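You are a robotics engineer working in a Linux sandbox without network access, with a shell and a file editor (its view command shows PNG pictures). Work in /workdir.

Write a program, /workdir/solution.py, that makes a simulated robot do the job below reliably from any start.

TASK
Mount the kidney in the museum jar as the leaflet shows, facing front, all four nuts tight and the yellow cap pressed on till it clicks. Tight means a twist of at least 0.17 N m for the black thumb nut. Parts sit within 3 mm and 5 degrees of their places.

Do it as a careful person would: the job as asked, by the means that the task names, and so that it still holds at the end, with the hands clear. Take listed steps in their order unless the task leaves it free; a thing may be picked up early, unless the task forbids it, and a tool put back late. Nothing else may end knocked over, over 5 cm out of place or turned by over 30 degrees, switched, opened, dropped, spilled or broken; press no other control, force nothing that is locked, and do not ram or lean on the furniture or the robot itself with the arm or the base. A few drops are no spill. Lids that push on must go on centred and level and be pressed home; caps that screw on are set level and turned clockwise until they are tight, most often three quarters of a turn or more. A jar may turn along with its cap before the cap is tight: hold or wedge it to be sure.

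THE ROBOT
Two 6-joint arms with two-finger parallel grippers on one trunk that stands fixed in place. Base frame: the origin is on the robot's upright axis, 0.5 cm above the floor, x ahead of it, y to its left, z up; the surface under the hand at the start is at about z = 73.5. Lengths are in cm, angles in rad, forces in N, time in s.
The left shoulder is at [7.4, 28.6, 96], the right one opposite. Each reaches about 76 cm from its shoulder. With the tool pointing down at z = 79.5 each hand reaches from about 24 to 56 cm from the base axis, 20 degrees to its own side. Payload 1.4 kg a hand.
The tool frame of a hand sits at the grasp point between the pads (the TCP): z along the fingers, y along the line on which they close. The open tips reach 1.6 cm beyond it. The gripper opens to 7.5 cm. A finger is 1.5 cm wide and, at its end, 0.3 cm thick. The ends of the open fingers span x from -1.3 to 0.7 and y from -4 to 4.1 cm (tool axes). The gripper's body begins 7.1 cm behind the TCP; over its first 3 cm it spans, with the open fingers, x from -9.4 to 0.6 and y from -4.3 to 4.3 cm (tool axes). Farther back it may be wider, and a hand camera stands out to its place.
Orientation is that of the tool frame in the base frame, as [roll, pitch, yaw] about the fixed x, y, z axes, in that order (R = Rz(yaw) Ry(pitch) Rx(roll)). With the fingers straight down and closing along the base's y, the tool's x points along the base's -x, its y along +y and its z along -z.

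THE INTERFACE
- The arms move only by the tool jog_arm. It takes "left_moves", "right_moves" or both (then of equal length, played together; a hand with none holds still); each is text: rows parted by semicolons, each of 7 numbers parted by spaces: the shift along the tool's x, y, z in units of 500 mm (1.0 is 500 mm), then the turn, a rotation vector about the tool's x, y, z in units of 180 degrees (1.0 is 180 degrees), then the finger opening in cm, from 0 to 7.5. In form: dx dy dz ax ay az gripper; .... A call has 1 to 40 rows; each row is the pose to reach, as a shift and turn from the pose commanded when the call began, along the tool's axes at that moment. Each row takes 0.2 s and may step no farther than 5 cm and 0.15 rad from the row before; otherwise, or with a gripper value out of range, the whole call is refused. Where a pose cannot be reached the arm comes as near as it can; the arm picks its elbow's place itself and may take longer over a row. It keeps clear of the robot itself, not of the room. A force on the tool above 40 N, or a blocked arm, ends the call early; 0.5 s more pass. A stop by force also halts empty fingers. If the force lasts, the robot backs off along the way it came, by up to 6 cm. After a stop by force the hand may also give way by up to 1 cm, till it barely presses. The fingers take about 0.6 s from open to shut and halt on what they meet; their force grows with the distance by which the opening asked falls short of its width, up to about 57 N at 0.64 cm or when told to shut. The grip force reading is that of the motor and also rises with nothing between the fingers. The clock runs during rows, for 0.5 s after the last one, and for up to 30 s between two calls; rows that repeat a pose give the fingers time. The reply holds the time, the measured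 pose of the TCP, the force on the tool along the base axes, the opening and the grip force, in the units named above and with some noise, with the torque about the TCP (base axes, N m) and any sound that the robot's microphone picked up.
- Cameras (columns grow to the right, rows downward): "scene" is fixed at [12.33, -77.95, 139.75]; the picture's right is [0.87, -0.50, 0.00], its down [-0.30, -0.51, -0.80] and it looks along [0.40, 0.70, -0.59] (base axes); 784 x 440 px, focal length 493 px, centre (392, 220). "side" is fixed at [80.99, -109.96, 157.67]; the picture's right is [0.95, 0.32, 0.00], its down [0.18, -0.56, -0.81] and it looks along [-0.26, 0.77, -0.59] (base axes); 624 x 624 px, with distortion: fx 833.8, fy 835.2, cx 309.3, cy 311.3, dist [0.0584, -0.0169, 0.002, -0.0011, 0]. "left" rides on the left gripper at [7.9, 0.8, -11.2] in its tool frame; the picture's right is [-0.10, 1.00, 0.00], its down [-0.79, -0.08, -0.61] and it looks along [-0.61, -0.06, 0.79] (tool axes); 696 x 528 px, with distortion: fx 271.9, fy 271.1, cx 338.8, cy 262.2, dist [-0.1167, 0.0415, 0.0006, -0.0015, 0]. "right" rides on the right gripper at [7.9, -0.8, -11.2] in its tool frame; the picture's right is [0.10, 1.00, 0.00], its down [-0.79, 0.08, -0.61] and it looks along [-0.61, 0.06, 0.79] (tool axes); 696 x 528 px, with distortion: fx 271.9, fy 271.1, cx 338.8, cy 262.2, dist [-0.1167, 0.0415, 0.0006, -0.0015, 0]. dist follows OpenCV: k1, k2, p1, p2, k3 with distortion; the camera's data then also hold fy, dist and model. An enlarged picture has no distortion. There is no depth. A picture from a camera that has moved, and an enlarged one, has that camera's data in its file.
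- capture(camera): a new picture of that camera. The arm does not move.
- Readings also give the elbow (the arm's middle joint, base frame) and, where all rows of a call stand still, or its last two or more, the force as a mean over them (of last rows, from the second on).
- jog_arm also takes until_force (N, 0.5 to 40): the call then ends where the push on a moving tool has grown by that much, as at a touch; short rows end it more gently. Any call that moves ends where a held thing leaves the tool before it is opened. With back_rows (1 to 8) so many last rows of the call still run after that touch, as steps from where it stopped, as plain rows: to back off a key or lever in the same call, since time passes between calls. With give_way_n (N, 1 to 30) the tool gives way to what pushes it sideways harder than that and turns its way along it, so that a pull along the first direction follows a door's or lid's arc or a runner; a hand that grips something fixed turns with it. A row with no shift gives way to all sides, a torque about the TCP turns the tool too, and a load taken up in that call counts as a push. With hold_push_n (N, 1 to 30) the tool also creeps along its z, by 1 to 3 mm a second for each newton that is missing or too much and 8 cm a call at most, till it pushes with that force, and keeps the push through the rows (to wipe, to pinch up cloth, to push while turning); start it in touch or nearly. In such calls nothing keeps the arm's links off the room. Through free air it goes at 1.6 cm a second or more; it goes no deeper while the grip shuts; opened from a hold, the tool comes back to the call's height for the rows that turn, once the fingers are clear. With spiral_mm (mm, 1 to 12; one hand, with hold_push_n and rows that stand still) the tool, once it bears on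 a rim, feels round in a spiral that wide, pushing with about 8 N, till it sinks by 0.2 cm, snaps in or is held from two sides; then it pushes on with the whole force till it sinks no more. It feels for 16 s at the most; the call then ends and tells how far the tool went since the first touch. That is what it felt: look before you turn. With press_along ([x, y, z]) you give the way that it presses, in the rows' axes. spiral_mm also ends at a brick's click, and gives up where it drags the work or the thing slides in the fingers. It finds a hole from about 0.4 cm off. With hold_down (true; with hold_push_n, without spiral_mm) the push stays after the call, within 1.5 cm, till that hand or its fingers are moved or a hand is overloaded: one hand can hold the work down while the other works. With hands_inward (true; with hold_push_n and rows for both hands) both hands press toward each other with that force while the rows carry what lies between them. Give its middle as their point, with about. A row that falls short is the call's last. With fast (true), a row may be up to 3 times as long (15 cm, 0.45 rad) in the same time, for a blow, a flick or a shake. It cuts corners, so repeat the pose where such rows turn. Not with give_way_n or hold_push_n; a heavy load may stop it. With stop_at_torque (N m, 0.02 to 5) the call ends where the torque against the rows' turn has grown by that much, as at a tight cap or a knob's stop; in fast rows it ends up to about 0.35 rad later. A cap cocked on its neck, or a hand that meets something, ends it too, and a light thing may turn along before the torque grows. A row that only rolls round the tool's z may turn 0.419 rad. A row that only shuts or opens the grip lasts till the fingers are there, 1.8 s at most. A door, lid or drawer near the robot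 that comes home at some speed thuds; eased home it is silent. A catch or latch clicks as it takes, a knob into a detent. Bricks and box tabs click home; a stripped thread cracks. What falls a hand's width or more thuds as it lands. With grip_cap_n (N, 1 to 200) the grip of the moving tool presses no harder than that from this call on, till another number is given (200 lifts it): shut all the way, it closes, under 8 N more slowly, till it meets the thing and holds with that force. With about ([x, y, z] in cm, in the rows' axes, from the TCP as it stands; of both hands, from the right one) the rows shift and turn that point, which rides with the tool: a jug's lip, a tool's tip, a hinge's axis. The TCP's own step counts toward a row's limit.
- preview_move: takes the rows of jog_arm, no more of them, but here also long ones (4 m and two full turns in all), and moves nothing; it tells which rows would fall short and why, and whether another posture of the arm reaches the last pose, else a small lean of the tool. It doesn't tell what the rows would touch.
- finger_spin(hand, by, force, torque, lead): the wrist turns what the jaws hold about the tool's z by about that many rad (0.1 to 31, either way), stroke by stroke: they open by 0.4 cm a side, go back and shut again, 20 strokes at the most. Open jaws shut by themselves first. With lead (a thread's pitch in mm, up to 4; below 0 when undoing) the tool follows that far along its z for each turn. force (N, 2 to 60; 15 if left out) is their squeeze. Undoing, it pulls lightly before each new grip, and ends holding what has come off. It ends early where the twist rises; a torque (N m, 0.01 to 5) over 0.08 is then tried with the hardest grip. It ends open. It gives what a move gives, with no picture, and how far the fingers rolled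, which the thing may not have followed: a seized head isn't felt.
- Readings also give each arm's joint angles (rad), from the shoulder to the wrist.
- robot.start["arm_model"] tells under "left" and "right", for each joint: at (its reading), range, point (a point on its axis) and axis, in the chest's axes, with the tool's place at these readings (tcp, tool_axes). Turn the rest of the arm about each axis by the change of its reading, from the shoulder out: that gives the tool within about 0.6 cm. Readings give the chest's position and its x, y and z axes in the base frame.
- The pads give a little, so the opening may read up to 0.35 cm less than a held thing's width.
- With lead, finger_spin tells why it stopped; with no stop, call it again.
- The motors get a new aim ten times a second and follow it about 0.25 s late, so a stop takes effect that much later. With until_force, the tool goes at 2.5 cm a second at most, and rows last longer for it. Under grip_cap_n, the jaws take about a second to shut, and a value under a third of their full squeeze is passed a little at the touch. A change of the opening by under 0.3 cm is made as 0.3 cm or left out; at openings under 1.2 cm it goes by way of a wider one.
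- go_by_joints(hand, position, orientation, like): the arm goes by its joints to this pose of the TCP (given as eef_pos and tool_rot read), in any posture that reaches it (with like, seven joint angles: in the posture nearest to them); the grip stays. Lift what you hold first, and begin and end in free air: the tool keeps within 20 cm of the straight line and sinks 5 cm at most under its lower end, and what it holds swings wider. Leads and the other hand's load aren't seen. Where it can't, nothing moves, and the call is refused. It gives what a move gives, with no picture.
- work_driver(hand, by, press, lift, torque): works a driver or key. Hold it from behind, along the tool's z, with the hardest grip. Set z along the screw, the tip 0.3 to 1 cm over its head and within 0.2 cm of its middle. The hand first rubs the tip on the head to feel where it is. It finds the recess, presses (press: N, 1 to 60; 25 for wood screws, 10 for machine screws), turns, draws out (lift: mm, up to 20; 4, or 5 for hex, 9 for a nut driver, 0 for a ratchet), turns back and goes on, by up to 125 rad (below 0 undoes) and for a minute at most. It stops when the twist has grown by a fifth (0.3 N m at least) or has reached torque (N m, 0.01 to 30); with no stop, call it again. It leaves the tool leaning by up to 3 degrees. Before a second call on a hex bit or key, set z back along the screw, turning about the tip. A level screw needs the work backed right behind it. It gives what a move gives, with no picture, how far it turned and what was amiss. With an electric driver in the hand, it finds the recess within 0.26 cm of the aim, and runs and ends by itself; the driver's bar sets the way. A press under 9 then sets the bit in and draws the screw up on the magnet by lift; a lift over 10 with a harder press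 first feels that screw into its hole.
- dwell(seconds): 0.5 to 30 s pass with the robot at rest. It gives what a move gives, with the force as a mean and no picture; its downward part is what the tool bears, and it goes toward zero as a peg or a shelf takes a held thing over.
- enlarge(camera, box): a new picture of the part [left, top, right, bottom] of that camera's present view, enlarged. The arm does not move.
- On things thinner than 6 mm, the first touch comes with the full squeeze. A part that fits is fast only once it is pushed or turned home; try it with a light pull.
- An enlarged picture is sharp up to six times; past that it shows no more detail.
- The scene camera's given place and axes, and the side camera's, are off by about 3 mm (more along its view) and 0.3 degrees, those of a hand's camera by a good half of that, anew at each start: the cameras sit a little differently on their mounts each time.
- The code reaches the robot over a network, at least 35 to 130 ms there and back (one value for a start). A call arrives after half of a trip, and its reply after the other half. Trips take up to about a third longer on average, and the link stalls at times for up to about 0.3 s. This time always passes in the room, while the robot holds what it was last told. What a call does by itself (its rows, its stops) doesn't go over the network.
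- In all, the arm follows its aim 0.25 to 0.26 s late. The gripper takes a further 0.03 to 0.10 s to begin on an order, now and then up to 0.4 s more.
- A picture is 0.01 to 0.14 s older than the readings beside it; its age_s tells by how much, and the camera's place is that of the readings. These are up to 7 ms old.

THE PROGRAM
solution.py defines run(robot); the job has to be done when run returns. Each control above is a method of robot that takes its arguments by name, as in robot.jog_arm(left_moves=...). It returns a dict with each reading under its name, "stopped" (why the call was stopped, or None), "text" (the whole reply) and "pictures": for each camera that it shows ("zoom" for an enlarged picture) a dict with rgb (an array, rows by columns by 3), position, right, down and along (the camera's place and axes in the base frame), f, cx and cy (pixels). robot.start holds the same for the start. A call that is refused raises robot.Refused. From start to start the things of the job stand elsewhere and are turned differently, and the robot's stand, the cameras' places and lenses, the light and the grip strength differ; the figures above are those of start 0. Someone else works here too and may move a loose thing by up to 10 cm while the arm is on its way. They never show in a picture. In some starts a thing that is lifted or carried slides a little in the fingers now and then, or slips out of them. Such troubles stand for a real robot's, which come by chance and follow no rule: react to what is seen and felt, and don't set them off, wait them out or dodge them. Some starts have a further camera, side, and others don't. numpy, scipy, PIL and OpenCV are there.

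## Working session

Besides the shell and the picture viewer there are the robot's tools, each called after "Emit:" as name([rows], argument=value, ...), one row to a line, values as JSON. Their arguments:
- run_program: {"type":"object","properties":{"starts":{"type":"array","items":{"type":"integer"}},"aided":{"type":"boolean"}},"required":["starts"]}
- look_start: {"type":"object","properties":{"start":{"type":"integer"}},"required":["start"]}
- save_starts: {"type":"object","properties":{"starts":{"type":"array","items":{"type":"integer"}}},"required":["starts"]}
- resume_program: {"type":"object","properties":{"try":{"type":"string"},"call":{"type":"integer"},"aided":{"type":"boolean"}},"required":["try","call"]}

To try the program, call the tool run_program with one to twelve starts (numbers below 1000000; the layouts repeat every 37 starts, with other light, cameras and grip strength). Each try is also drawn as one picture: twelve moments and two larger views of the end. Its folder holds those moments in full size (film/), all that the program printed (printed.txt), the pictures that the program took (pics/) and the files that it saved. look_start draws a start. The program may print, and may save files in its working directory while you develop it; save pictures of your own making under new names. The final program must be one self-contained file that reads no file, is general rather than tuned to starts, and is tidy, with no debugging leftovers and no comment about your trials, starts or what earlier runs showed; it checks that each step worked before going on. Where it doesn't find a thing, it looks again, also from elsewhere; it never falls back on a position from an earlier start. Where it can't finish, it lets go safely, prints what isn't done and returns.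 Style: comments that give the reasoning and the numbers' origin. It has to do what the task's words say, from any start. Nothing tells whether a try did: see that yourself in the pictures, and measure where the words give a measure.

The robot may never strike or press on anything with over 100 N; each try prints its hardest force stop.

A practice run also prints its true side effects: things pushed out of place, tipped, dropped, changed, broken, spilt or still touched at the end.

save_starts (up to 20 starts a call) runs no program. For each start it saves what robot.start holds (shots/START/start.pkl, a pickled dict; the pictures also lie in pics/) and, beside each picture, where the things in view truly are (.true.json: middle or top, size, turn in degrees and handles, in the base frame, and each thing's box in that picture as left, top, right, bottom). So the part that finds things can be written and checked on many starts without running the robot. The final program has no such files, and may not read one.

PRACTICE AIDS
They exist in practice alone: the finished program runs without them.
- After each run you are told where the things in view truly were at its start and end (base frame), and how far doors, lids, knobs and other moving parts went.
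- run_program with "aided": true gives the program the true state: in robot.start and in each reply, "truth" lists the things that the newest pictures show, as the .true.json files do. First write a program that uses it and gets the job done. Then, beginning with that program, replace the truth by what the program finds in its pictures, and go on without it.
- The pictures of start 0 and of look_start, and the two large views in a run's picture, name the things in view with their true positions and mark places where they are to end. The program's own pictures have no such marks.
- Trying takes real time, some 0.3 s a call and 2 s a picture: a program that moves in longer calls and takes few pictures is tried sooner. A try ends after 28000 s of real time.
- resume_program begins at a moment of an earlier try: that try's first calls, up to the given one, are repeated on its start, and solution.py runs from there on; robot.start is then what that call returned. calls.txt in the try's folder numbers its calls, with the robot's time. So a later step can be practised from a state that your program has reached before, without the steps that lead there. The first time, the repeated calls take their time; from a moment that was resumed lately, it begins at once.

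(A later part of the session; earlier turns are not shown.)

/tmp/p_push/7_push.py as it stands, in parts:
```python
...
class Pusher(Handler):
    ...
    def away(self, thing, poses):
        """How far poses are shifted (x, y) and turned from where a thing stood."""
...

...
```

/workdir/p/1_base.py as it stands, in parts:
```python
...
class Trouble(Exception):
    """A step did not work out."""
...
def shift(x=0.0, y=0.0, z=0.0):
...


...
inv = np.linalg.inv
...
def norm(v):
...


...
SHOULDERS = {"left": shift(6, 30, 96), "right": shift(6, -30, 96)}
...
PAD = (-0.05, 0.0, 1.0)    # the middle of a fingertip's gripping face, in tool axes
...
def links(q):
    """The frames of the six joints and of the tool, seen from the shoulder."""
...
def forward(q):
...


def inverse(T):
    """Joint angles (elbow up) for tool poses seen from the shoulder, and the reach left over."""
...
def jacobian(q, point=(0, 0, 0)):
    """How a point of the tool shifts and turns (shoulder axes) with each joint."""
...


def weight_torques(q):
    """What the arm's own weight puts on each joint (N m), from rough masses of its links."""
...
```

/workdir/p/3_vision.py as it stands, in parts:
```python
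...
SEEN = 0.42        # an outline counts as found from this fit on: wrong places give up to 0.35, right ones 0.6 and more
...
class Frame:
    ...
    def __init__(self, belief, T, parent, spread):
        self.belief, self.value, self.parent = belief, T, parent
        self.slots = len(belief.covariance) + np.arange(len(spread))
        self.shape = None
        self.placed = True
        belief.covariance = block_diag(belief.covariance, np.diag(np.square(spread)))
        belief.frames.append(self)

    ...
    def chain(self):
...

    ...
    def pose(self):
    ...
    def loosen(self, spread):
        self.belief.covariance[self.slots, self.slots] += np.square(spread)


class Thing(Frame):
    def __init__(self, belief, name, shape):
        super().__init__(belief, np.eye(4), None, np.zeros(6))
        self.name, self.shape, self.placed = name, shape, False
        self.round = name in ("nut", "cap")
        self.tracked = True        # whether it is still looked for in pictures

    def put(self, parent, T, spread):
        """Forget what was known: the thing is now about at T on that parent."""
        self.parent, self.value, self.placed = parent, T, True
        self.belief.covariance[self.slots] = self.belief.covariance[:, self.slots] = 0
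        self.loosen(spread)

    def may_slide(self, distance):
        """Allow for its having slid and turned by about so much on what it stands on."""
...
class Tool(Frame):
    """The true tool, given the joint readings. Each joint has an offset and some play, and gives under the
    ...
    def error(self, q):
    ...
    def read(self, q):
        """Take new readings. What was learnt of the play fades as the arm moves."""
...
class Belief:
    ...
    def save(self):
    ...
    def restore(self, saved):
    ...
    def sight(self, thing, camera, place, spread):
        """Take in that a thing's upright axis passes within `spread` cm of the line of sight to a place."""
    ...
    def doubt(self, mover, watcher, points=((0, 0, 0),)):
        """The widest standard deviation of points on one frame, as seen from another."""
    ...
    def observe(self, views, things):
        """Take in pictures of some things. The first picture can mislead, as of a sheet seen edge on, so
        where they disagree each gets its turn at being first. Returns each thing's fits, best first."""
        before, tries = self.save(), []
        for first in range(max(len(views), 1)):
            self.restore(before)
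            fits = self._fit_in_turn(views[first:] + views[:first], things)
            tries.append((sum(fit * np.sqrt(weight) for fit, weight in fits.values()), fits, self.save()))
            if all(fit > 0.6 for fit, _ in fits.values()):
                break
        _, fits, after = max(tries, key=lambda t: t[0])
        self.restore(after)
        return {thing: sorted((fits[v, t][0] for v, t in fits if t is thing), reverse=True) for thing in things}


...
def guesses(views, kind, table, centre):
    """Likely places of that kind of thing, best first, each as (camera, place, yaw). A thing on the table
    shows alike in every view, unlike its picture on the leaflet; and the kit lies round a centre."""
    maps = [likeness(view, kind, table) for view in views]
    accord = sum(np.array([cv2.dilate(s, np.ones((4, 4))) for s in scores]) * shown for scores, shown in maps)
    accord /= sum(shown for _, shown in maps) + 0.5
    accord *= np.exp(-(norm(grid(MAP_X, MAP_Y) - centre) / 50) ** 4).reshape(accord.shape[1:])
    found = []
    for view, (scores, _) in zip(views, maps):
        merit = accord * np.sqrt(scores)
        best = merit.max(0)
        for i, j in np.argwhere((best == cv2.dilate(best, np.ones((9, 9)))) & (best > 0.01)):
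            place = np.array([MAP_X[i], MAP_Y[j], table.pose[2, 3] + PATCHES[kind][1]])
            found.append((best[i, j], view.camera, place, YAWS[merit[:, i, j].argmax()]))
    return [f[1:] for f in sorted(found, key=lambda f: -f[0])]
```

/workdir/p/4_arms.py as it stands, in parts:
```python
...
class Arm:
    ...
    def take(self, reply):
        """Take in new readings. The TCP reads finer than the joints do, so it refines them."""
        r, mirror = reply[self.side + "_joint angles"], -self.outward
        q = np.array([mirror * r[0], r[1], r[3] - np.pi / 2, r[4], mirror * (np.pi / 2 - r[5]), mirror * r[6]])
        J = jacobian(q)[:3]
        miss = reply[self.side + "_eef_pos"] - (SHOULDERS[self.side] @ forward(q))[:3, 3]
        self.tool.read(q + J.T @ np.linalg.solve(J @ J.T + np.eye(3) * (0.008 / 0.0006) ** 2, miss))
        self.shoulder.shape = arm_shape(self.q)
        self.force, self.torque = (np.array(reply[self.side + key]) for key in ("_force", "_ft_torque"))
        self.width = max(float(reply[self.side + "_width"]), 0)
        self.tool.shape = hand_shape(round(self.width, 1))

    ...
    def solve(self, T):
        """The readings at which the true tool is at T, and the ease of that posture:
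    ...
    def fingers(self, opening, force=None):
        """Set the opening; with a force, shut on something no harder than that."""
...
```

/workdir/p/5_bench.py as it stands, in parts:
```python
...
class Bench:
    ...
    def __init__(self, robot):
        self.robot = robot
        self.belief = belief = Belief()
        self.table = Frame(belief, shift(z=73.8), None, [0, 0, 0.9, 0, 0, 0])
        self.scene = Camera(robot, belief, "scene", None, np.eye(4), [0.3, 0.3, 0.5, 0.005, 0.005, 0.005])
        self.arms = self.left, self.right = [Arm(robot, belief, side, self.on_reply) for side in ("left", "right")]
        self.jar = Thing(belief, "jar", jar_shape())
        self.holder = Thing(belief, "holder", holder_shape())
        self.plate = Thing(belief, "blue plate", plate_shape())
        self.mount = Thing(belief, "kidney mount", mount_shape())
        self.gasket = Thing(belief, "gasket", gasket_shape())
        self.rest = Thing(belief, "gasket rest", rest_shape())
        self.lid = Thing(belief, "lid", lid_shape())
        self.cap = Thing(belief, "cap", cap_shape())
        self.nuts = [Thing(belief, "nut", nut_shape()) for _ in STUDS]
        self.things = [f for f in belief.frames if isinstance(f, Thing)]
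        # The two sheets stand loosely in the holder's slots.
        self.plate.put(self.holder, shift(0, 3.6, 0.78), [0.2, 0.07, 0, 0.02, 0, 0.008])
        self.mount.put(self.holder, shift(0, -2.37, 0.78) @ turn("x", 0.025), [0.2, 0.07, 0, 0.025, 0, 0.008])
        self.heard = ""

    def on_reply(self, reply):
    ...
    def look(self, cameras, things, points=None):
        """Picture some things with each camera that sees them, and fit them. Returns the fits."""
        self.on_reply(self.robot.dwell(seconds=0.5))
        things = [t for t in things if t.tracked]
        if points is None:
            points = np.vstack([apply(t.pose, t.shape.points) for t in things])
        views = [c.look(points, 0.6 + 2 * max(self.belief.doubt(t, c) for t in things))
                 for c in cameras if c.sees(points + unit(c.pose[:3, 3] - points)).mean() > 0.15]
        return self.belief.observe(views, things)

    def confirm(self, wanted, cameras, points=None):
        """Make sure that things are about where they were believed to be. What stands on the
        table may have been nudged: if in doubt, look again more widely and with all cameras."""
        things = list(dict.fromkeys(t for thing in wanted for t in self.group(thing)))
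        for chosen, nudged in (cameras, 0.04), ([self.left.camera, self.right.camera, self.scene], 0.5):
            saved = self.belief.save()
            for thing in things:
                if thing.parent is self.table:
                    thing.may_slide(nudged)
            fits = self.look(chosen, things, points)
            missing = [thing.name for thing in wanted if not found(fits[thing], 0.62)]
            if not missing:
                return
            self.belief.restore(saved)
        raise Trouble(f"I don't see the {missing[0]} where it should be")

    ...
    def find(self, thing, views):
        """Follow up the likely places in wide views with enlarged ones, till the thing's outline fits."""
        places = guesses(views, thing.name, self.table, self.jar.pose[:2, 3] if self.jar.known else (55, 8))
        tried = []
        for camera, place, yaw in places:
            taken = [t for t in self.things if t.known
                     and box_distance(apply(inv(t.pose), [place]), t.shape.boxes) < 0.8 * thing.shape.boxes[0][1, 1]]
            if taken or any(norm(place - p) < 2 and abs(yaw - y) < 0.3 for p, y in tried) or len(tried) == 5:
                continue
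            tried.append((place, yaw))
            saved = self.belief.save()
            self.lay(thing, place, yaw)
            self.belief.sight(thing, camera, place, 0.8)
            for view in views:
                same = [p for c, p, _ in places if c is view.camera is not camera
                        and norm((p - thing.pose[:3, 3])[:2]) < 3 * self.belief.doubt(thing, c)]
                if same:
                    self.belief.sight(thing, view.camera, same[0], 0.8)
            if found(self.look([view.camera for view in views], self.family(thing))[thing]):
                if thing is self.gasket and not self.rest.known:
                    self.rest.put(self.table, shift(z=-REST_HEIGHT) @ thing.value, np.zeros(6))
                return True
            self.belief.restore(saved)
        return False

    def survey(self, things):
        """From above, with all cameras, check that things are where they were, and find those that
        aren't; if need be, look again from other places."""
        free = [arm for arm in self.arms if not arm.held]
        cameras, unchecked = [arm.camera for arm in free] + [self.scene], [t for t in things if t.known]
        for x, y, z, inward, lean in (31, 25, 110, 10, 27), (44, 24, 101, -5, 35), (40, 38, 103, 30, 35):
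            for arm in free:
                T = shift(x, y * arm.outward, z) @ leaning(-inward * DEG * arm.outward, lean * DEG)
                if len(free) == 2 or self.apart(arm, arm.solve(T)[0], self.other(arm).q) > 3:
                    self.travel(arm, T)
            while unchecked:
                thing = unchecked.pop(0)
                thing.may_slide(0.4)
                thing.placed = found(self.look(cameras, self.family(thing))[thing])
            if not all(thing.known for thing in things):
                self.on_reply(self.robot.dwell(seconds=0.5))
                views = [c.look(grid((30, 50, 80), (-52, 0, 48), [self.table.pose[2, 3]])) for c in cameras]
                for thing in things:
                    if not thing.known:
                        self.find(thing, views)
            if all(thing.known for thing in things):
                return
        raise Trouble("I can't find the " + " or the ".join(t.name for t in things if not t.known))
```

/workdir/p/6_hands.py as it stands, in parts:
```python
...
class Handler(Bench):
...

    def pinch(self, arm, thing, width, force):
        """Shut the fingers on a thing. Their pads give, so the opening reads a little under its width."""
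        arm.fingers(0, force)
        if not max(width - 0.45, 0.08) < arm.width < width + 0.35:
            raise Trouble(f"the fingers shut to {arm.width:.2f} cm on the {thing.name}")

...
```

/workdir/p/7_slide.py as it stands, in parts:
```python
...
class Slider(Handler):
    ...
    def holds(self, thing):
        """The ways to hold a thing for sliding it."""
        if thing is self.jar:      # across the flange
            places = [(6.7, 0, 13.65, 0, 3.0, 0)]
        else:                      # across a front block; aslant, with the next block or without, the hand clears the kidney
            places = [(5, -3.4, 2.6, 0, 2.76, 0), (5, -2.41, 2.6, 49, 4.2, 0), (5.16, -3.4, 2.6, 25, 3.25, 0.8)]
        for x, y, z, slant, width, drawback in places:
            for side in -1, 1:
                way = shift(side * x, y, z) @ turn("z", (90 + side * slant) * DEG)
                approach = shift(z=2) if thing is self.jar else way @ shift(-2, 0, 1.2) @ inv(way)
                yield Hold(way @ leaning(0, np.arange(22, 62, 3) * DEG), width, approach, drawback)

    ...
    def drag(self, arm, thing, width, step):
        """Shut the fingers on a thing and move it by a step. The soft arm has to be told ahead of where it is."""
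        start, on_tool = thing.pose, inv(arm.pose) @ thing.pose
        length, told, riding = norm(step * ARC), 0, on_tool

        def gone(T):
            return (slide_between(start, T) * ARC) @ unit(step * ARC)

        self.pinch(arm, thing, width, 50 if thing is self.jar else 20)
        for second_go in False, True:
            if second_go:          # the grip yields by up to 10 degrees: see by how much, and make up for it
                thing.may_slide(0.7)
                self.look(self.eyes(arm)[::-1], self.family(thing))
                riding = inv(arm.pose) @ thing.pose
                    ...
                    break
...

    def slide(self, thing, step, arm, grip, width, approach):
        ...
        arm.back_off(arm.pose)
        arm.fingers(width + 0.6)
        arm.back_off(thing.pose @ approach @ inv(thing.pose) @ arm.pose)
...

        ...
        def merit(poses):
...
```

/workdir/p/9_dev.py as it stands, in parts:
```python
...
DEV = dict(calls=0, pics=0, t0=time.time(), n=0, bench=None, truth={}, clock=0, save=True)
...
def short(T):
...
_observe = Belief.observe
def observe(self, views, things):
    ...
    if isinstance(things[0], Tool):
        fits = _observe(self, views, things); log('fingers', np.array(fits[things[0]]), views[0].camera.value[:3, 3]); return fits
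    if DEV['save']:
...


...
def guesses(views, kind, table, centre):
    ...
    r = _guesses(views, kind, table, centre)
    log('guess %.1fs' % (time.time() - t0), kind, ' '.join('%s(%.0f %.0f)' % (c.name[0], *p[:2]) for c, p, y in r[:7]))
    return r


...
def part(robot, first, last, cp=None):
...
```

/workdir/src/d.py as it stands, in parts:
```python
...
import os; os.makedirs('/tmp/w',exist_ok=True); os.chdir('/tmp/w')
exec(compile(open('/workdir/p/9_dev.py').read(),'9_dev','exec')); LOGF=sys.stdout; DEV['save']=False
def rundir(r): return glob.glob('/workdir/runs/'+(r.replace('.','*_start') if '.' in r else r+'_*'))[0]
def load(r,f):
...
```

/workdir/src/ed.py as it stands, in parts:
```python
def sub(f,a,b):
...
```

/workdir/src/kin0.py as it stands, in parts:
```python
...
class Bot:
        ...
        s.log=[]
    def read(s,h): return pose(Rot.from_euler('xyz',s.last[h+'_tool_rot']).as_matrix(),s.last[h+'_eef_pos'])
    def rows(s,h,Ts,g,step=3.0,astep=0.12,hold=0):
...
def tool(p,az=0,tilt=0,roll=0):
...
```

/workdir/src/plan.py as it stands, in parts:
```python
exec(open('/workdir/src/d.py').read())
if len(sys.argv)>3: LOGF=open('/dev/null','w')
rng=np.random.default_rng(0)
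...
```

View /workdir/v/a.jpg

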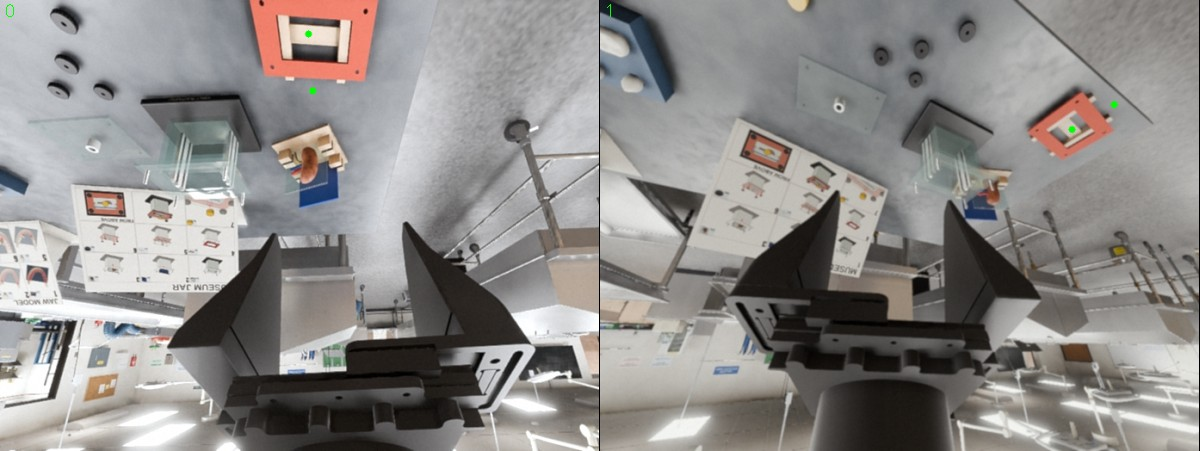

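```bash
cd /workdir && cat > /tmp/e.py <<'E'
exec(open('/workdir/src/ed.py').read())
sub('3_vision.py','''        where they disagree each gets its turn at being first. Returns each thing's fits, best first."""''','''        where they disagree each gets its turn at being first. Returns the fit for each camera and thing."""''')
sub('3_vision.py','''        return {thing: sorted((fits[v, t][0] for v, t in fits if t is thing), reverse=True) for thing in things}''',
'''        return {(view.camera, thing): fit for (view, thing), (fit, _) in fits.items()}''')
sub('3_vision.py','''    """Likely places of that kind of thing, best first, each as (camera, place, yaw). A thing on the table
    shows alike in every view, unlike its picture on the leaflet; and the kit lies round a centre."""''','''    """Likely places of that kind of thing, best first, each as (camera, place, yaw, that camera's own score).
    A thing on the table shows alike in every view, unlike its picture on the leaflet; and the kit lies round a centre."""''')
sub('3_vision.py',"YAWS[merit[:, i, j].argmax()]))","YAWS[merit[:, i, j].argmax()], scores[:, i, j].max()))")
sub('3_vision.py','''        self.belief, self.value, self.parent = belief, T, parent
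''','''        self.belief, self.value, self.parent = belief, T, parent
        self.at_first = parent, T, spread
''')
sub('3_vision.py','''        self.belief.covariance[self.slots, self.slots] += np.square(spread)

''','''        self.belief.covariance[self.slots, self.slots] += np.square(spread)

    def put(self, parent, T, spread):
        """Forget what was known: it is now about at T on that parent."""
        self.parent, self.value, self.placed = parent, T, True
        self.belief.covariance[self.slots] = self.belief.covariance[:, self.slots] = 0
        self.loosen(spread)

''')
sub('3_vision.py','''    def put(self, parent, T, spread):
        """Forget what was known: the thing is now about at T on that parent."""
        self.parent, self.value, self.placed = parent, T, True
        self.belief.covariance[self.slots] = self.belief.covariance[:, self.slots] = 0
        self.loosen(spread)

''','')
sub('5_bench.py','''        self.heard = ""
''','''        self.fits = {}         # for each camera and thing, how well its outline last fitted
        self.heard = ""
''')
sub('5_bench.py','''and fit them. Returns the fits."""''','''and fit them. Returns each one's fits, best first."""''')
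sub('5_bench.py','''        return self.belief.observe(views, things)
''','''        fits = self.belief.observe(views, things)
        self.fits.update(fits)
        return {thing: sorted((fit for (_, t), fit in fits.items() if t is thing), reverse=True) for thing in things}

    def astray(self, camera, things):
        """Whether a camera should have seen some of these things, and saw none: then it isn't where it is believed to be."""
        return max((self.fits[camera, thing] for thing in things if (camera, thing) in self.fits), default=1) < SEEN
''')
sub('5_bench.py','''            if not missing:
                return
            self.belief.restore(saved)
        raise Trouble(f"I don't see the {missing[0]} where it should be")''','''            if not missing and not all(self.astray(camera, things) for camera in cameras):
                return
            self.belief.restore(saved)
        raise Trouble(f"I don't see the {(missing or wanted)[0].name} where it should be")''')
sub('5_bench.py',"missing = [thing.name for thing in wanted","missing = [thing for thing in wanted")
sub('5_bench.py',"for camera, place, yaw in places:","for camera, place, yaw, _ in places:")
sub('5_bench.py','''            for view in views:
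                same = [p for c, p, _ in places if c is view.camera is not camera
                        and norm((p - thing.pose[:3, 3])[:2]) < 3 * self.belief.doubt(thing, c)]
                if same:
                    self.belief.sight(thing, view.camera, same[0], 0.8)
''','''            # A hand's camera may at first point 10 degrees off, so what it shows best counts, even if far away.
            for view in views:
                reach = 4 * self.belief.doubt(thing, view.camera)
                near = [(score, tuple(p)) for c, p, _, score in places
                        if c is view.camera is not camera and norm((p - thing.pose[:3, 3])[:2]) < reach]
                if near:
                    self.belief.sight(thing, view.camera, np.array(max(near)[1]), 0.8)
''')
sub('5_bench.py','''        for x, y, z, inward, lean in (31, 25, 110, 10, 27), (44, 24, 101, -5, 35), (40, 38, 103, 30, 35):
''','''        large = [thing for thing in things if not thing.round]
        for x, y, z, inward, lean in (31, 25, 110, 10, 27), (44, 24, 101, -5, 35), (40, 38, 103, 30, 35):
            self.fits.clear()
''')
sub('5_bench.py','''                        self.find(thing, views)
''','''                        self.find(thing, views)
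            for arm in free:
                if self.astray(arm.camera, [thing for thing in large if thing.known]):      # learn that arm's errors anew
                    for frame in arm.shoulder, arm.tool:
                        frame.put(*frame.at_first)
                    for thing in things:
                        thing.placed = False
''')
sub('9_dev.py',"np.array(fits[things[0]])","list(fits.values())")
sub('9_dev.py',"'%s(%.0f %.0f)' % (c.name[0], *p[:2]) for c, p, y in r[:7]","'%s(%.0f %.0f %.2f)' % (c.name[0], *p[:2], s) for c, p, y, s in r[:7]")
sub('6_hands.py','''    def pinch(self, arm, thing, width, force):''','''    def pinch(self, arm, thing, width, force, more=0.35):''')
sub('6_hands.py',"< arm.width < width + 0.35:","< arm.width < width + more:")
sub('7_slide.py',"        self.pinch(arm, thing, width, 50 if thing is self.jar else 20)\n","""        if thing is self.jar:      # the inner finger may meet the top of a groove's rib, 0.6 cm before the flange
            self.pinch(arm, thing, width, 50, more=0.75)
        else:
            self.pinch(arm, thing, width, 20)
""")
sub('7_slide.py',"arm.fingers(width + 0.6)","arm.fingers(max(width, arm.width) + 0.6)")
sub('7_slide.py',"(6.7, 0, 13.65, 0, 3.0, 0)","(6.7, 0, 13.75, 0, 3.0, 0)")
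E
python3 /tmp/e.py; cat t1.py; cat > t3.py <<'E'
def run(robot):
    part(robot,0,2)
E
./mk t3.py; for s in 45 60 61 72 38; do echo == $s; grep -B7 -A2 TROUBLE runs/045_start$s/log.txt | cut -c1-200; done
```

```text
def run(robot):
    part(robot,0,7)
== 45
[201 476s] lower 5.60 [-0.01 -0.1   5.57 -0.26 -0.01  0.11]
[202 477s] lower 4.40 [ 0.03 -0.06  4.58  0.06  0.13 -0.13]
[203 479s] lower 3.20 [ 0.02 -0.09  3.34 -0.13  0.18 -0.09]
[204 480s] lower 2.00 [ 0.03 -0.1   2.27 -0.11  0.15 -0.12]
[205 482s] lower 1.80 [-0.02 -0.13  1.95 -0.13  0.13 -0.21]
[210 490s] o030 1.4s l:0.75/0.76 r:0.85/0.85 jar (58.91 -3.80 0.00 | -0.0 -0.0 -88.2) d0.03; blue p (-0.34 1.87 2.24 | 0.4 -0.8 -1.2) d0.36
[210 490s] inspect [-0.34 -0.08  0.04  0.37 -0.85 -1.2 ] doubt 0.073
[210 490s] TROUBLE the blue plate doesn't sit right
[218 504s] o031 1.4s l:0.95 r:0.96 s:0.97 gasket (53.80 22.41 1.40 | 0.0 -0.0 -71.5) d0.05
[222 514s] o032 4.8s l:0.88/0.57 r:0.76/0.64 s:0.84/0.72 holder (73.96 16.83 0.00 | 0.0 -0.0 -54.3) d0.12; kidney (-0.00 -2.38 0.78 | 1.9 -0.0 0.1) d0.00
--
[234 544s] o035 0.4s l:0.96 r:0.98 s:0.70 cap (51.21 -47.53 0.00 | 0.0 -0.0 -180.0) d0.04
[238 549s] o036 0.3s l:0.87 r:0.89 s:0.89 nut (50.85 -21.46 -0.00 | 0.0 0.0 180.0) d0.01
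[242 553s] o037 0.6s l:0.88 r:0.86 s:0.90 nut (47.19 -15.14 0.00 | 0.0 0.0 180.0) d0.02
[246 557s] o038 0.5s l:0.87 r:0.89 s:0.88 nut (44.94 -23.08 0.00 | 0.0 0.0 180.0) d0.02
[250 562s] o039 0.4s l:0.85 r:0.89 s:0.87 nut (46.09 -27.39 0.00 | 0.0 0.0 -180.0) d0.01
[256 582s] o040 6.9s r:0.82/0.23 l:0.78/0.15 s:0.77/0.60 jar (58.92 -3.86 0.00 | -0.0 0.0 -88.0) d0.05; blue p (-0.29 1.88 2.18 | -0.4 -0.4 0.3) d0.05
[260 602s] o041 10.6s l:0.78/0.16 r:0.81/0.24 s:0.76/0.62 jar (58.91 -3.86 0.00 | -0.0 0.0 -88.0) d0.04; blue p (-0.30 1.88 2.18 | -0.4 -0.4 0.3) d0.04
[260 602s] TROUBLE I don't see the blue plate where it should be
[268 620s] o042 0.6s l:0.96 r:0.96 s:0.97 gasket (53.76 22.45 1.40 | 0.0 -0.0 -71.5) d0.01
[272 629s] o043 5.1s l:0.87/0.55 r:0.75/0.64 s:0.85/0.76 holder (73.90 16.88 0.00 | 0.0 0.0 -54.4) d0.02; kidney (-0.00 -2.38 0.78 | 2.0 -0.0 0.1) d0.00
== 60
[200 499s] ===== STEP 6 the gasket on the jar clock 227.0 MB 218
[200 499s] CHECKPOINT 06
[200 499s] grip right 2.9761656973394883 (0.58 -4.05 1.22 | 180.0 32.5 -0.0)
[207 516s] o027 0.5s r:0.97 gasket (42.08 16.79 1.40 | -0.0 -0.0 -87.5) d0.05
[211 522s] o028 0.2s r:0.97 gasket (42.13 16.78 1.40 | -0.0 0.0 -87.5) d0.05
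[220 531s] shut 2.43
[221 533s]   < jog_arm stopped in row 6 (right hand): the held thing left the tool; the commanded pose is now the measured one ['stopped in row 6 (right hand): the held thing left the tool; the comman
[221 533s] TROUBLE the right arm stopped in row 6 (right hand): the held thing left the tool; the commanded pose is now the measured one
[227 542s] o029 1.3s r:0.97 l:0.98 s:0.97 gasket (41.83 16.53 1.40 | -0.0 0.0 -88.2) d0.39
[234 553s] o030 0.5s l:0.93 r:0.96 s:0.97 gasket (41.76 16.53 1.40 | -0.0 -0.0 -88.2) d0.07
== 61
[357 769s] o045 1.0s l:0.77/0.95 r:0.84/0.96 s:0.77/0.95 jar (56.82 -6.75 0.00 | 0.0 0.0 -81.1) d0.01; gasket (0.09 0.04 14.00 | -0.1 0.0 0.0) d0.10
[357 769s] inspect [ 0.09  0.04 -0.   -0.07  0.04  0.04] doubt 0.015
[357 769s] ===== STEP 7 the lid on the gasket clock 398.5 MB 218
[357 769s] CHECKPOINT 07
[357 770s] grip right 3.006434814330703 (0.26 -0.57 2.68 | -180.0 36.0 -66.0)
[369 787s] o046 1.3s r:-0.03 lid (64.89 -31.53 -0.00 | 0.0 0.0 -152.4) d0.00
[372 795s] o047 4.7s r:-0.04 s:-0.03 lid (64.89 -31.53 -0.00 | 0.0 0.0 -152.4) d0.00
[372 795s] TROUBLE I don't see the lid where it should be
[379 808s] o048 0.7s l:0.90 r:0.91 s:0.84 holder (66.70 13.88 0.00 | 0.0 0.0 -104.1) d0.03
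[383 815s] o049 2.0s l:0.78/0.94 r:0.85/0.96 s:0.73/0.94 jar (56.75 -6.72 0.00 | 0.0 0.0 -81.1) d0.11; gasket (0.10 0.04 14.00 | -0.0 0.0 0.0) d0.01
== 72
[677 2005s] o068 4.5s l:0.87/0.89/0.44/0.78/0.93 s:0.89/-/-/-/- jar (56.80 10.56 0.00 | -0.0 0.0 -86.9) d0.02; gasket (0.06 0.07 14.00 | -0.0 0.0 -0.0) d0.00; lid (-0.10 0.02 14.42 | -0.0 -0.0 0.1) d0
[677 2005s] gap 0.002
[678 2008s] ===== STEP 10 nut 3 on and tight clock 1015.0 MB 219
[678 2008s] CHECKPOINT 10
[678 2010s] grip left 3.505501453494823 (0.73 0.00 1.68 | 180.0 44.0 0.0)
[684 2019s] o069 0.4s l:0.01 nut (42.39 6.62 -0.00 | -0.0 0.0 180.0) d0.00
[687 2023s] o070 1.0s l:0.01 s:-0.09 nut (42.39 6.62 -0.00 | -0.0 0.0 180.0) d0.00
[687 2023s] TROUBLE I don't see the nut where it should be
[694 2034s] o071 0.5s l:0.91 r:0.89 s:0.91 holder (66.25 35.22 -0.00 | 0.0 -0.0 -64.8) d0.03
[698 2046s] o072 6.9s l:0.70/0.85/0.67/0.75/0.81 r:0.79/0.90/0.46/0.78/0.79 s:0.66/0.93/0.04/0.81/0.80 jar (56.82 10.58 0.00 | -0.0 0.0 -87.0) d0.02; gasket (0.06 0.07 14.00 | -0.0 0.0 -0.0) d0.00; li
--
[760 2187s] o081 6.0s l:0.83/0.82/0.20/-/-/0.91 r:0.82/0.85/-0.12/0.83/0.98/0.87 jar (56.78 10.56 0.00 | -0.0 0.0 -86.9) d0.02; gasket (0.07 0.07 14.00 | -0.0 0.0 -0.1) d0.00; lid (-0.10 0.02 14.42 | 
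[760 2187s] inspect [-0.   -0.01  0.48 -0.16  0.2   0.  ] doubt 0.009
[760 2188s] stroke right 56.0 [72. -8.]
[768 2210s] o082 7.9s r:0.74/0.91/0.09/-/-/0.89 l:0.73/0.84/0.29/0.80/-/- s:0.94/0.89/-0.29/-/-/- jar (56.77 10.58 0.00 | -0.0 0.0 -86.9) d0.03; gasket (0.07 0.07 14.00 | -0.0 0.0 -0.0) d0.00; lid (-0
[768 2210s] gap 0.479
[774 2230s] o083 4.4s r:0.06/0.63/-0.11/-0.02/-/0.14 l:0.79/0.84/0.30/0.80/-/- jar (56.77 10.59 0.00 | -0.0 0.0 -86.9) d0.00; gasket (0.07 0.07 14.00 | -0.0 0.0 -0.0) d0.00; lid (-0.10 0.02 14.42 | -0
[777 2253s] o084 4.9s l:0.82/0.86/0.27/0.79/-/- r:0.10/0.61/-0.09/0.31/-0.08/0.43 jar (56.78 10.58 0.00 | -0.0 0.0 -86.9) d0.02; gasket (0.07 0.07 14.00 | -0.0 0.0 -0.0) d0.00; lid (-0.10 0.02 14.42 |
[777 2253s] TROUBLE I don't see the nut where it should be
[785 2285s] o085 0.5s l:0.91 r:0.89 s:0.91 holder (66.19 35.25 -0.00 | 0.0 -0.0 -64.8) d0.01
[789 2299s] o086 9.1s l:0.70/0.85/0.59/0.72/0.82/0.94 r:0.78/0.91/0.46/0.79/0.78/0.85 s:0.63/0.93/0.08/0.86/0.81/0.96 jar (56.78 10.58 0.00 | -0.0 0.0 -87.0) d0.01; gasket (0.07 0.07 14.00 | -0.0 0.0 
== 38
[306 685s] o031 1.9s r:0.65/0.83/0.89 l:0.74/0.84/0.78 s:0.81/0.88/0.83 jar (53.70 -7.43 0.00 | 0.0 0.0 -79.3) d0.01; gasket (0.00 0.06 14.00 | 0.0 -0.0 -0.0) d0.00; lid (0.08 0.09 14.40 | -0.3 -0.0 1
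[306 685s] inspect [-0.08 -0.09  0.   -0.27 -0.01 -0.01] doubt 0.015
[306 685s] ===== STEP 8 nut 1 on and tight clock 339.0 MB 220
[306 685s] CHECKPOINT 08
[306 687s] grip left 3.1594930155480814 (-0.28 -0.62 1.73 | 180.0 40.0 -114.0)
[313 704s] o032 0.4s l:0.02 nut (34.94 -16.22 -0.00 | -0.0 0.0 180.0) d0.00
[316 709s] o033 1.7s l:0.03 s:0.00 nut (34.94 -16.22 -0.00 | -0.0 0.0 180.0) d0.00
[316 709s] TROUBLE I don't see the nut where it should be
[323 721s] o034 0.7s l:0.91 r:0.91 s:0.90 holder (57.15 17.47 -0.00 | 0.0 -0.0 -66.0) d0.04
[327 727s] o035 1.1s l:0.82/0.91/0.88 r:0.83/0.79/0.88 s:0.73/0.83/0.81 jar (53.71 -7.43 0.00 | 0.0 0.0 -79.3) d0.02; gasket (0.00 0.06 14.00 | 0.0 0.0 -0.0) d0.00; lid (0.08 0.10 14.40 | -0.2 0.0 180
```

```bash
cd /workdir && ./m 045.72 3 440 'o082_r*' 'o083_*' 'o084_*' 'o091_r*'; grep -A14 "o086" runs/045_start72/log.txt | cut -c1-150; python3 - <<'E'
exec(open('/workdir/src/d.py').read())
for n in ('s082','s083'):
    b,v,t=load('045.72',n); a=b.right
    print(a.q,a.told,a.trim,a.tool.error(a.q),inverse(forward(a.q))[1],inverse(forward(a.q+a.tool.error(a.q)))[1],a.force,a.torque, short(a.shoulder.pose))
E
```

```text
[789 2299s] o086 9.1s l:0.70/0.85/0.59/0.72/0.82/0.94 r:0.78/0.91/0.46/0.79/0.78/0.85 s:0.63/0.93/0.08/0.86/0.81/0.96 jar (56.78 10.58 0.00 | -0.0 0.0
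[793 2309s] o087 0.2s l:0.91 r:0.96 s:0.93 cap (44.62 -27.03 0.00 | 0.0 -0.0 -180.0) d0.03
[796 2312s] o088 0.2s l:0.90 r:0.90 nut (37.30 -3.26 -0.00 | -0.0 0.0 180.0) d0.02
[796 2312s] stroke right 56.0 [72. -8.]
[802 2327s] o089 7.0s r:0.76/0.92/0.02/-/-/0.89 l:0.78/0.86/0.51/-/0.74/0.90 s:0.92/0.89/0.12/-/-/- jar (56.76 10.58 0.00 | -0.0 0.0 -87.0) d0.02; gas
[802 2327s] gap 0.479
[809 2348s] o090 4.3s r:0.11/0.65/-0.07/0.41/-/0.03 l:0.80/0.86/0.53/-/0.75/0.86 jar (56.77 10.60 0.00 | -0.0 0.0 -87.0) d0.02; gasket (0.06 0.07 14.0
[809 2348s] gap 0.478
[855 2584s] o091 10.2s r:0.01/0.63/-0.18/-0.21/-/-0.15 l:0.72/0.87/0.57/-/0.76/0.85 s:0.70/0.90/0.10/0.98/0.90/- jar (56.74 10.57 0.00 | -0.0 0.0 -87.
[855 2584s] gap 0.368
[901 2829s] o092 9.0s r:0.18/0.66/-0.20/-0.58/-/0.17 l:0.77/0.89/0.56/-/0.76/0.83 s:0.68/0.90/0.15/0.98/0.92/- jar (56.71 10.54 0.00 | -0.0 0.0 -87.7)
[901 2829s] gap 0.266
[945 3087s] o093 8.3s r:0.42/0.70/-0.21/0.41/-/0.11 l:0.76/0.92/0.56/-/0.75/0.85 s:0.68/0.91/0.16/0.98/0.94/- jar (56.68 10.51 0.00 | -0.0 0.0 -88.0) 
[945 3087s] gap 0.169
[979 3338s] o094 16.6s r:0.42/0.73/-0.14/0.55/-/0.24 l:0.80/0.92/0.57/-/0.76/0.83 s:0.67/0.89/0.15/0.98/0.93/- jar (56.64 10.44 -0.00 | -0.0 0.0 -88.5
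[ 0.58  0.75 -0.33  0.08 -0.05  0.04] [ 0.58  0.76 -0.34  0.07 -0.06  0.04] [0. 0. 0. 0. 0. 0.] [-0.    0.01  0.01  0.09  0.05 -0.03] 6.354920660596605 6.420495936501908 [-1.5 -1.4 -0.2] [0.02 0.02 0.  ] (7.84 -30.33 95.73 | -0.1 -0.8 -0.3)
[ 0.43  0.97 -0.69  0.38  0.6  -0.51] [ 0.44  0.98 -0.7   0.4   0.62 -0.51] [0. 0. 0. 0. 0. 0.] [ 0.    0.01  0.01  0.09  0.05 -0.03] 2.6426983421057173 2.684245210455188 [-2.6 -1.6 -0.2] [ 0.   -0.01  0.02] (7.82 -30.33 95.73 | -0.1 -0.8 -0.3)
```

View /workdir/v/m.jpg

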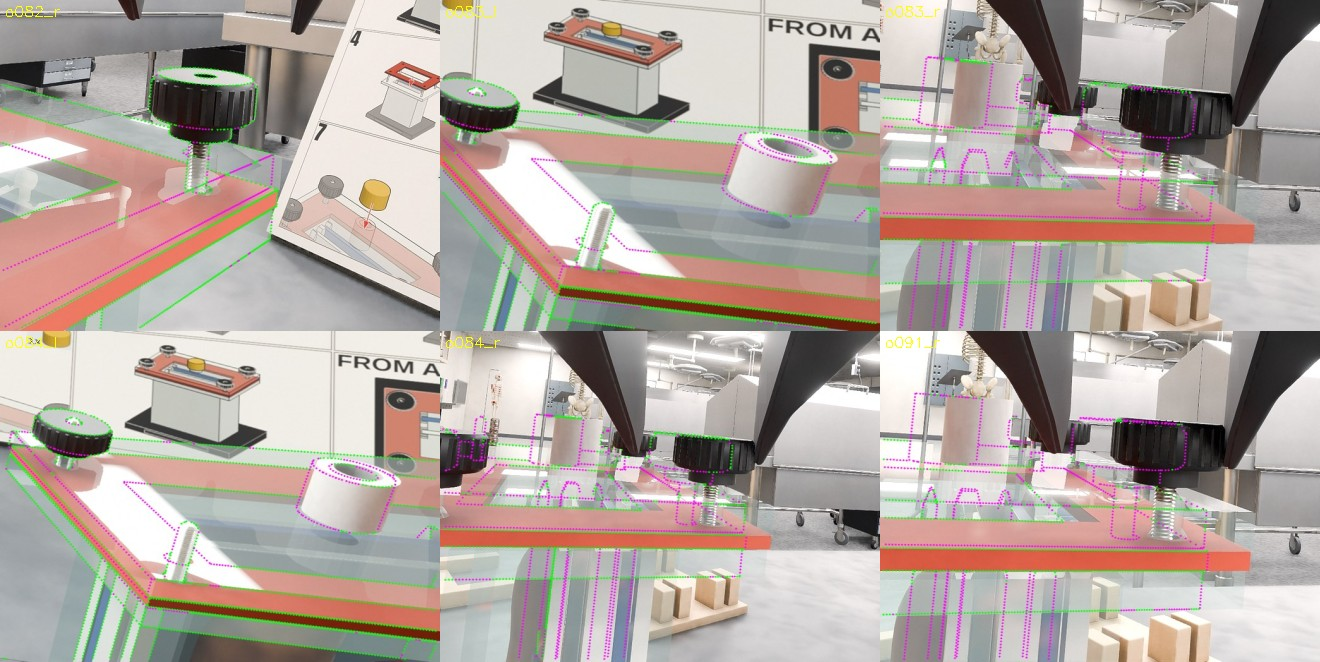

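```bash
cd /workdir && cat > src/truth.py <<'E'
exec(open('/workdir/src/d.py').read())
LOGF=open('/dev/null','w')
for r in sys.argv[1:]:
    out=[]; last={}
    for f in sorted(glob.glob(rundir(r)+'/s[0-9]*.pkl')):
        b,views,things=load(r,os.path.basename(f)[:4])
        things=[t for t in things if not any(isinstance(x,Tool) for x in t.chain())]
        if not things or things[0].round: continue
        sv=[v for v in views if v.camera is b.scene]
        if int(os.path.basename(f)[1:4])<=5: continue
        for v in views:
            if v.camera is b.scene: continue
            arm=b.left if v.camera is b.left.camera else b.right
            if arm.side in last and np.abs(last[arm.side]-arm.q).max()<0.08: continue
            sav=b.belief.save(); n=len(b.belief.covariance); P=np.eye(n)*1e-11
            # loose about the pads
            Ti=inv(v.camera.value)@shift(*PAD); c=Ti[:3,3]; M=np.eye(6); M[:3,3:]=np.cross(np.eye(3),c).T*-1
            P[np.ix_(v.camera.slots,v.camera.slots)]=M@np.diag(np.square([.5]*3+[.012]*3))@M.T; b.belief.covariance=P
            C0=v.camera.pose
            fits=_observe(b.belief,[v],things)
            good=[x for (c_,t),x in fits.items() if t in (b.jar,b.holder,b.gasket,b.lid)]
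            if good and max(good)>0.72 and np.mean(good)>.5:
                last[arm.side]=arm.q
                out.append(dict(n=os.path.basename(f)[:4],side=arm.side,q=arm.q,C=v.camera.pose,C0=C0,cov=b.belief.covariance[np.ix_(v.camera.slots,v.camera.slots)],S=b.scene.pose,W=things[0].pose,thing=things[0].name,cam=sav[1][b.belief.frames.index(v.camera)][0],held=arm.held and arm.held.name,slack=arm.tool.slack,
                    eef=DEV['last'][arm.side+'_eef_pos'],rot=DEV['last'][arm.side+'_tool_rot'],fit=max(good)))
            b.belief.restore(sav)
    pickle.dump(out,open('/workdir/v/tr_%s.pkl'%r,'wb')); print(r,len(out),flush=True)
E
export OMP_NUM_THREADS=1; nproc; (timeout 570 python3 src/truth.py 045.72 043.72 045.45 045.60 045.46 045.42 & timeout 570 python3 src/truth.py 045.38 045.61 043.70 045.65 045.47 043.51; wait)
```

```text
1
045.38 39
045.72 49
045.61 47
043.72 44
043.70 48
045.45 51
045.65 42
045.60 44
045.47 40
045.46 43
043.51 45
045.42 43
```

```bash
cd /workdir && cat > src/hyp.py <<'E'
exec(open('/workdir/src/d.py').read())
D={}
for f in sorted(glob.glob('/workdir/v/tr_*.pkl')):
    o=pickle.load(open(f,'rb')); Sf=o[-1]['S']
    for side in 'left','right':
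        rows=[]; cam=[x for x in o if x['side']==side][-1]['cam']
        for x in o:
            if x['side']!=side: continue
            T=Sf@inv(x['S'])@x['C']@inv(cam); R=SHOULDERS[side]@forward(x['q'])
            # error at the TCP in base axes
            e=np.r_[(T-R)[:3,3],Rotation.from_matrix(T[:3,:3]@R[:3,:3].T).as_rotvec()]
            Rc=x['C'][:3,:3]; d=(T-x['C'])[:3,3]; M=block_diag(Rc,Rc); M[:3,3:]=np.cross(Rc.T,d).T
            rows.append(dict(x,e=e,R=R,V=M@x['cov']@M.T))
        D[f[-10:-4],side]=rows
def rigid(Rm,p):
    return np.vstack([np.c_[Rm,np.cross(Rm.T,p).T],np.c_[np.zeros((3,3)),Rm]])
def design(x,side,h):
    q=x['q']; J=jacobian(q); R=x['R']; cols=[];sig=[];mean=[]
    def add(A,s,m=0): cols.append(A); sig.extend(np.broadcast_to(s,A.shape[1])); mean.extend(np.broadcast_to(m,A.shape[1]))
    add(rigid(np.eye(3),(R-SHOULDERS[side])[:3,3]),h.get('sh',[.9,.5,.6,.015,.02,.015]))
    add(J,h.get('off',Tool.OFFSET))
    add(J*(weight_torques(q)+[x['slack'],0,0,0,0,0]),.6*Tool.GIVE+1e-9,Tool.GIVE)
    add(rigid(R[:3,:3],np.zeros(3)),h.get('tool',[.1,.1,.15,.004,.004,.004]))
    add(J*np.clip(1-(q[2]+1.3306)/.4,0,1),Tool.STRETCH)
    if 'comp' in h: add(np.vstack([0*J[:3],J[3:]]),h['comp'])
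    if 'comp2' in h:
        K=J-J[:,:3]@np.linalg.solve(J[:3,:3].T@J[:3,:3]+4*np.eye(3),J[:3,:3].T@J[:3]); add(K[:,3:],h['comp2'])
    if 'gain' in h: add(J*q,h['gain'])
    if 'sin' in h: add(J*np.sin(q),h['sin']); add(J*(np.cos(q)-.8),h['sin'])
    if 'links' in h:
        for F in links(q)[:6]: F=SHOULDERS[side]@F; add(rigid(F[:3,:3],(R-F)[:3,3]),h['links'])
    return np.hstack(cols),np.array(sig),np.array(mean),J
def evid(h,show=None):
    tot=0; res=[];par={}
    for (r,side),rows in D.items():
        rows=[x for x in rows if not x['held'] or x['held'] in('nut','cap','gasket')]
        ds=[design(x,side,h) for x in rows]; A=np.vstack([d[0] for d in ds]); s,m=ds[0][1:3]
        N=block_diag(*[x['V']+d[3]@np.diag(Tool.PLAY**2)@d[3].T+np.diag(np.square([.05]*3+[.001]*3)) for x,d in zip(rows,ds)])
        y=np.concatenate([x['e'] for x in rows])-A@m; S=(A*s**2)@A.T+N; Si=inv(S)
        tot+=-.5*(y@Si@y+np.linalg.slogdet(S)[1]); a=Si@y; par[r,side]=m+s**2*(A.T@a)
        for i,x in enumerate(rows):
            k=slice(6*i,6*i+6); loo=np.linalg.solve(Si[k,k],a[k]); res.append(norm(loo[:3]))
            if show and norm(loo[:3])>show: print(r,side,x['n'],x['held'],x['q'],loo*[1,1,1,57,57,57],'%.2f'%x['fit'])
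    print('%8.0f'%tot,np.percentile(res,[50,90,97,100]),h); return par
if __name__=='__main__':
    evid({},.55)
    for h in [dict(comp=[.005,.01,.01,.04,.03,.06]),dict(comp=[.005,.01,.01,.04,.03,.06],off=.005,sh=[.4]*3+[.01]*3),dict(comp2=[.04,.03,.06]),dict(tool=[.5]*3+[.04]*3),dict(tool=[.5]*3+[.04]*3,off=.005),dict(gain=.01),dict(sin=.01),dict(links=[.1]*3+[.002]*3)]: evid(h)
E
python3 src/hyp.py
```

```text
043.70 left s024 None [-0.31  1.16 -0.71  0.18 -1.12  0.64] [-0.46  0.24 -0.32  0.29  0.35 -0.33] 0.81
043.70 right s015 None [ 0.2  -0.22 -0.05  1.38 -0.01  0.03] [ 0.6  -0.62  0.06  0.16 -0.06  2.98] 0.77
043.72 right s014 None [ 0.2  -0.22 -0.06  1.38 -0.01  0.02] [ 0.06 -0.17 -0.57  0.52 -0.32  0.36] 0.73
043.72 right s076 None [ 0.41  1.14 -1.03  0.65  0.68 -0.67] [ 0.03 -0.73  0.03  0.19 -0.24 -1.16] 0.89
043.72 right s083 None [ 0.41  1.1  -0.99  0.64  0.72 -0.66] [-0.77  0.27 -0.17 -0.19  0.46  0.02] 0.90
045.42 right s006 None [ 0.19 -0.22 -0.05  1.37 -0.01  0.02] [-0.02  1.32 -0.07  0.23  0.01 -1.63] 0.86
045.42 right s024 None [ 0.26  1.02 -0.34  0.05 -0.28  0.49] [ 1.79  0.51  0.06 -0.04  0.19  0.86] 0.75
045.42 right s030 None [ 0.23  1.34 -0.95  0.23 -0.13  0.13] [-0.6  -0.2  -0.11  0.06  0.17 -0.14] 0.80
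045.42 right s031 None [ 0.23  1.44 -1.04  0.2  -0.13  0.13] [-0.4   0.1   0.39  0.16 -0.55  0.15] 0.88
045.45 left s065 None [-0.01  1.22 -0.69  0.18 -0.38  0.34] [ 0.57 -0.13 -0.03  0.01  0.25  0.21] 0.87
045.45 left s068 gasket [-0.44  0.92 -0.7   0.74 -0.78  0.85] [-0.5   0.15 -0.22  0.39  0.13 -0.03] 0.74
045.46 right s014 None [ 0.21 -0.22 -0.06  1.38 -0.01  0.03] [ 0.44 -0.7  -0.35  0.31 -0.32  1.07] 0.76
045.46 right s100 None [-0.45 -0.35  0.3   1.01  0.   -0.01] [-0.17  0.1   0.53 -0.63  0.41  0.23] 0.88
045.47 left s017 None [ 0.02  1.23 -0.88  0.2  -1.09  0.54] [-0.52 -0.62 -0.18 -0.19  0.16 -0.67] 0.88
045.60 right s015 None [ 0.21 -0.21 -0.06  1.37 -0.01  0.03] [ 0.69 -0.44  0.4   0.05  0.31  0.84] 0.78
045.60 right s045 None [ 0.22  1.43 -1.17  0.53  0.41 -0.37] [ 0.41  0.7   0.44 -0.01  0.27  0.61] 0.81
045.61 right s014 None [ 0.2  -0.22 -0.06  1.38 -0.01  0.02] [ 1.2  -1.16  0.25 -0.19  0.04  3.48] 0.79
045.72 right s090 None [ 0.43  0.97 -0.69  0.38  0.6  -0.51] [-0.64  0.27 -0.08 -0.06  0.23  0.06] 0.89
    8307 [0.11 0.32 0.57 1.86] {}
    8239 [0.12 0.31 0.61 1.86] {'comp': [0.005, 0.01, 0.01, 0.04, 0.03, 0.06]}
    7495 [0.14 0.35 0.58 1.92] {'comp': [0.005, 0.01, 0.01, 0.04, 0.03, 0.06], 'off': 0.005, 'sh': [0.4, 0.4, 0.4, 0.01, 0.01, 0.01]}
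    8260 [0.12 0.32 0.6  1.88] {'comp2': [0.04, 0.03, 0.06]}
    8144 [0.12 0.33 0.59 1.86] {'tool': [0.5, 0.5, 0.5, 0.04, 0.04, 0.04]}
    7212 [0.12 0.36 0.59 1.96] {'tool': [0.5, 0.5, 0.5, 0.04, 0.04, 0.04], 'off': 0.005}
    8332 [0.11 0.32 0.55 1.86] {'gain': 0.01}
    8365 [0.11 0.3  0.54 1.84] {'sin': 0.01}
    8558 [0.12 0.3  0.58 1.84] {'links': [0.1, 0.1, 0.1, 0.002, 0.002, 0.002]}
```

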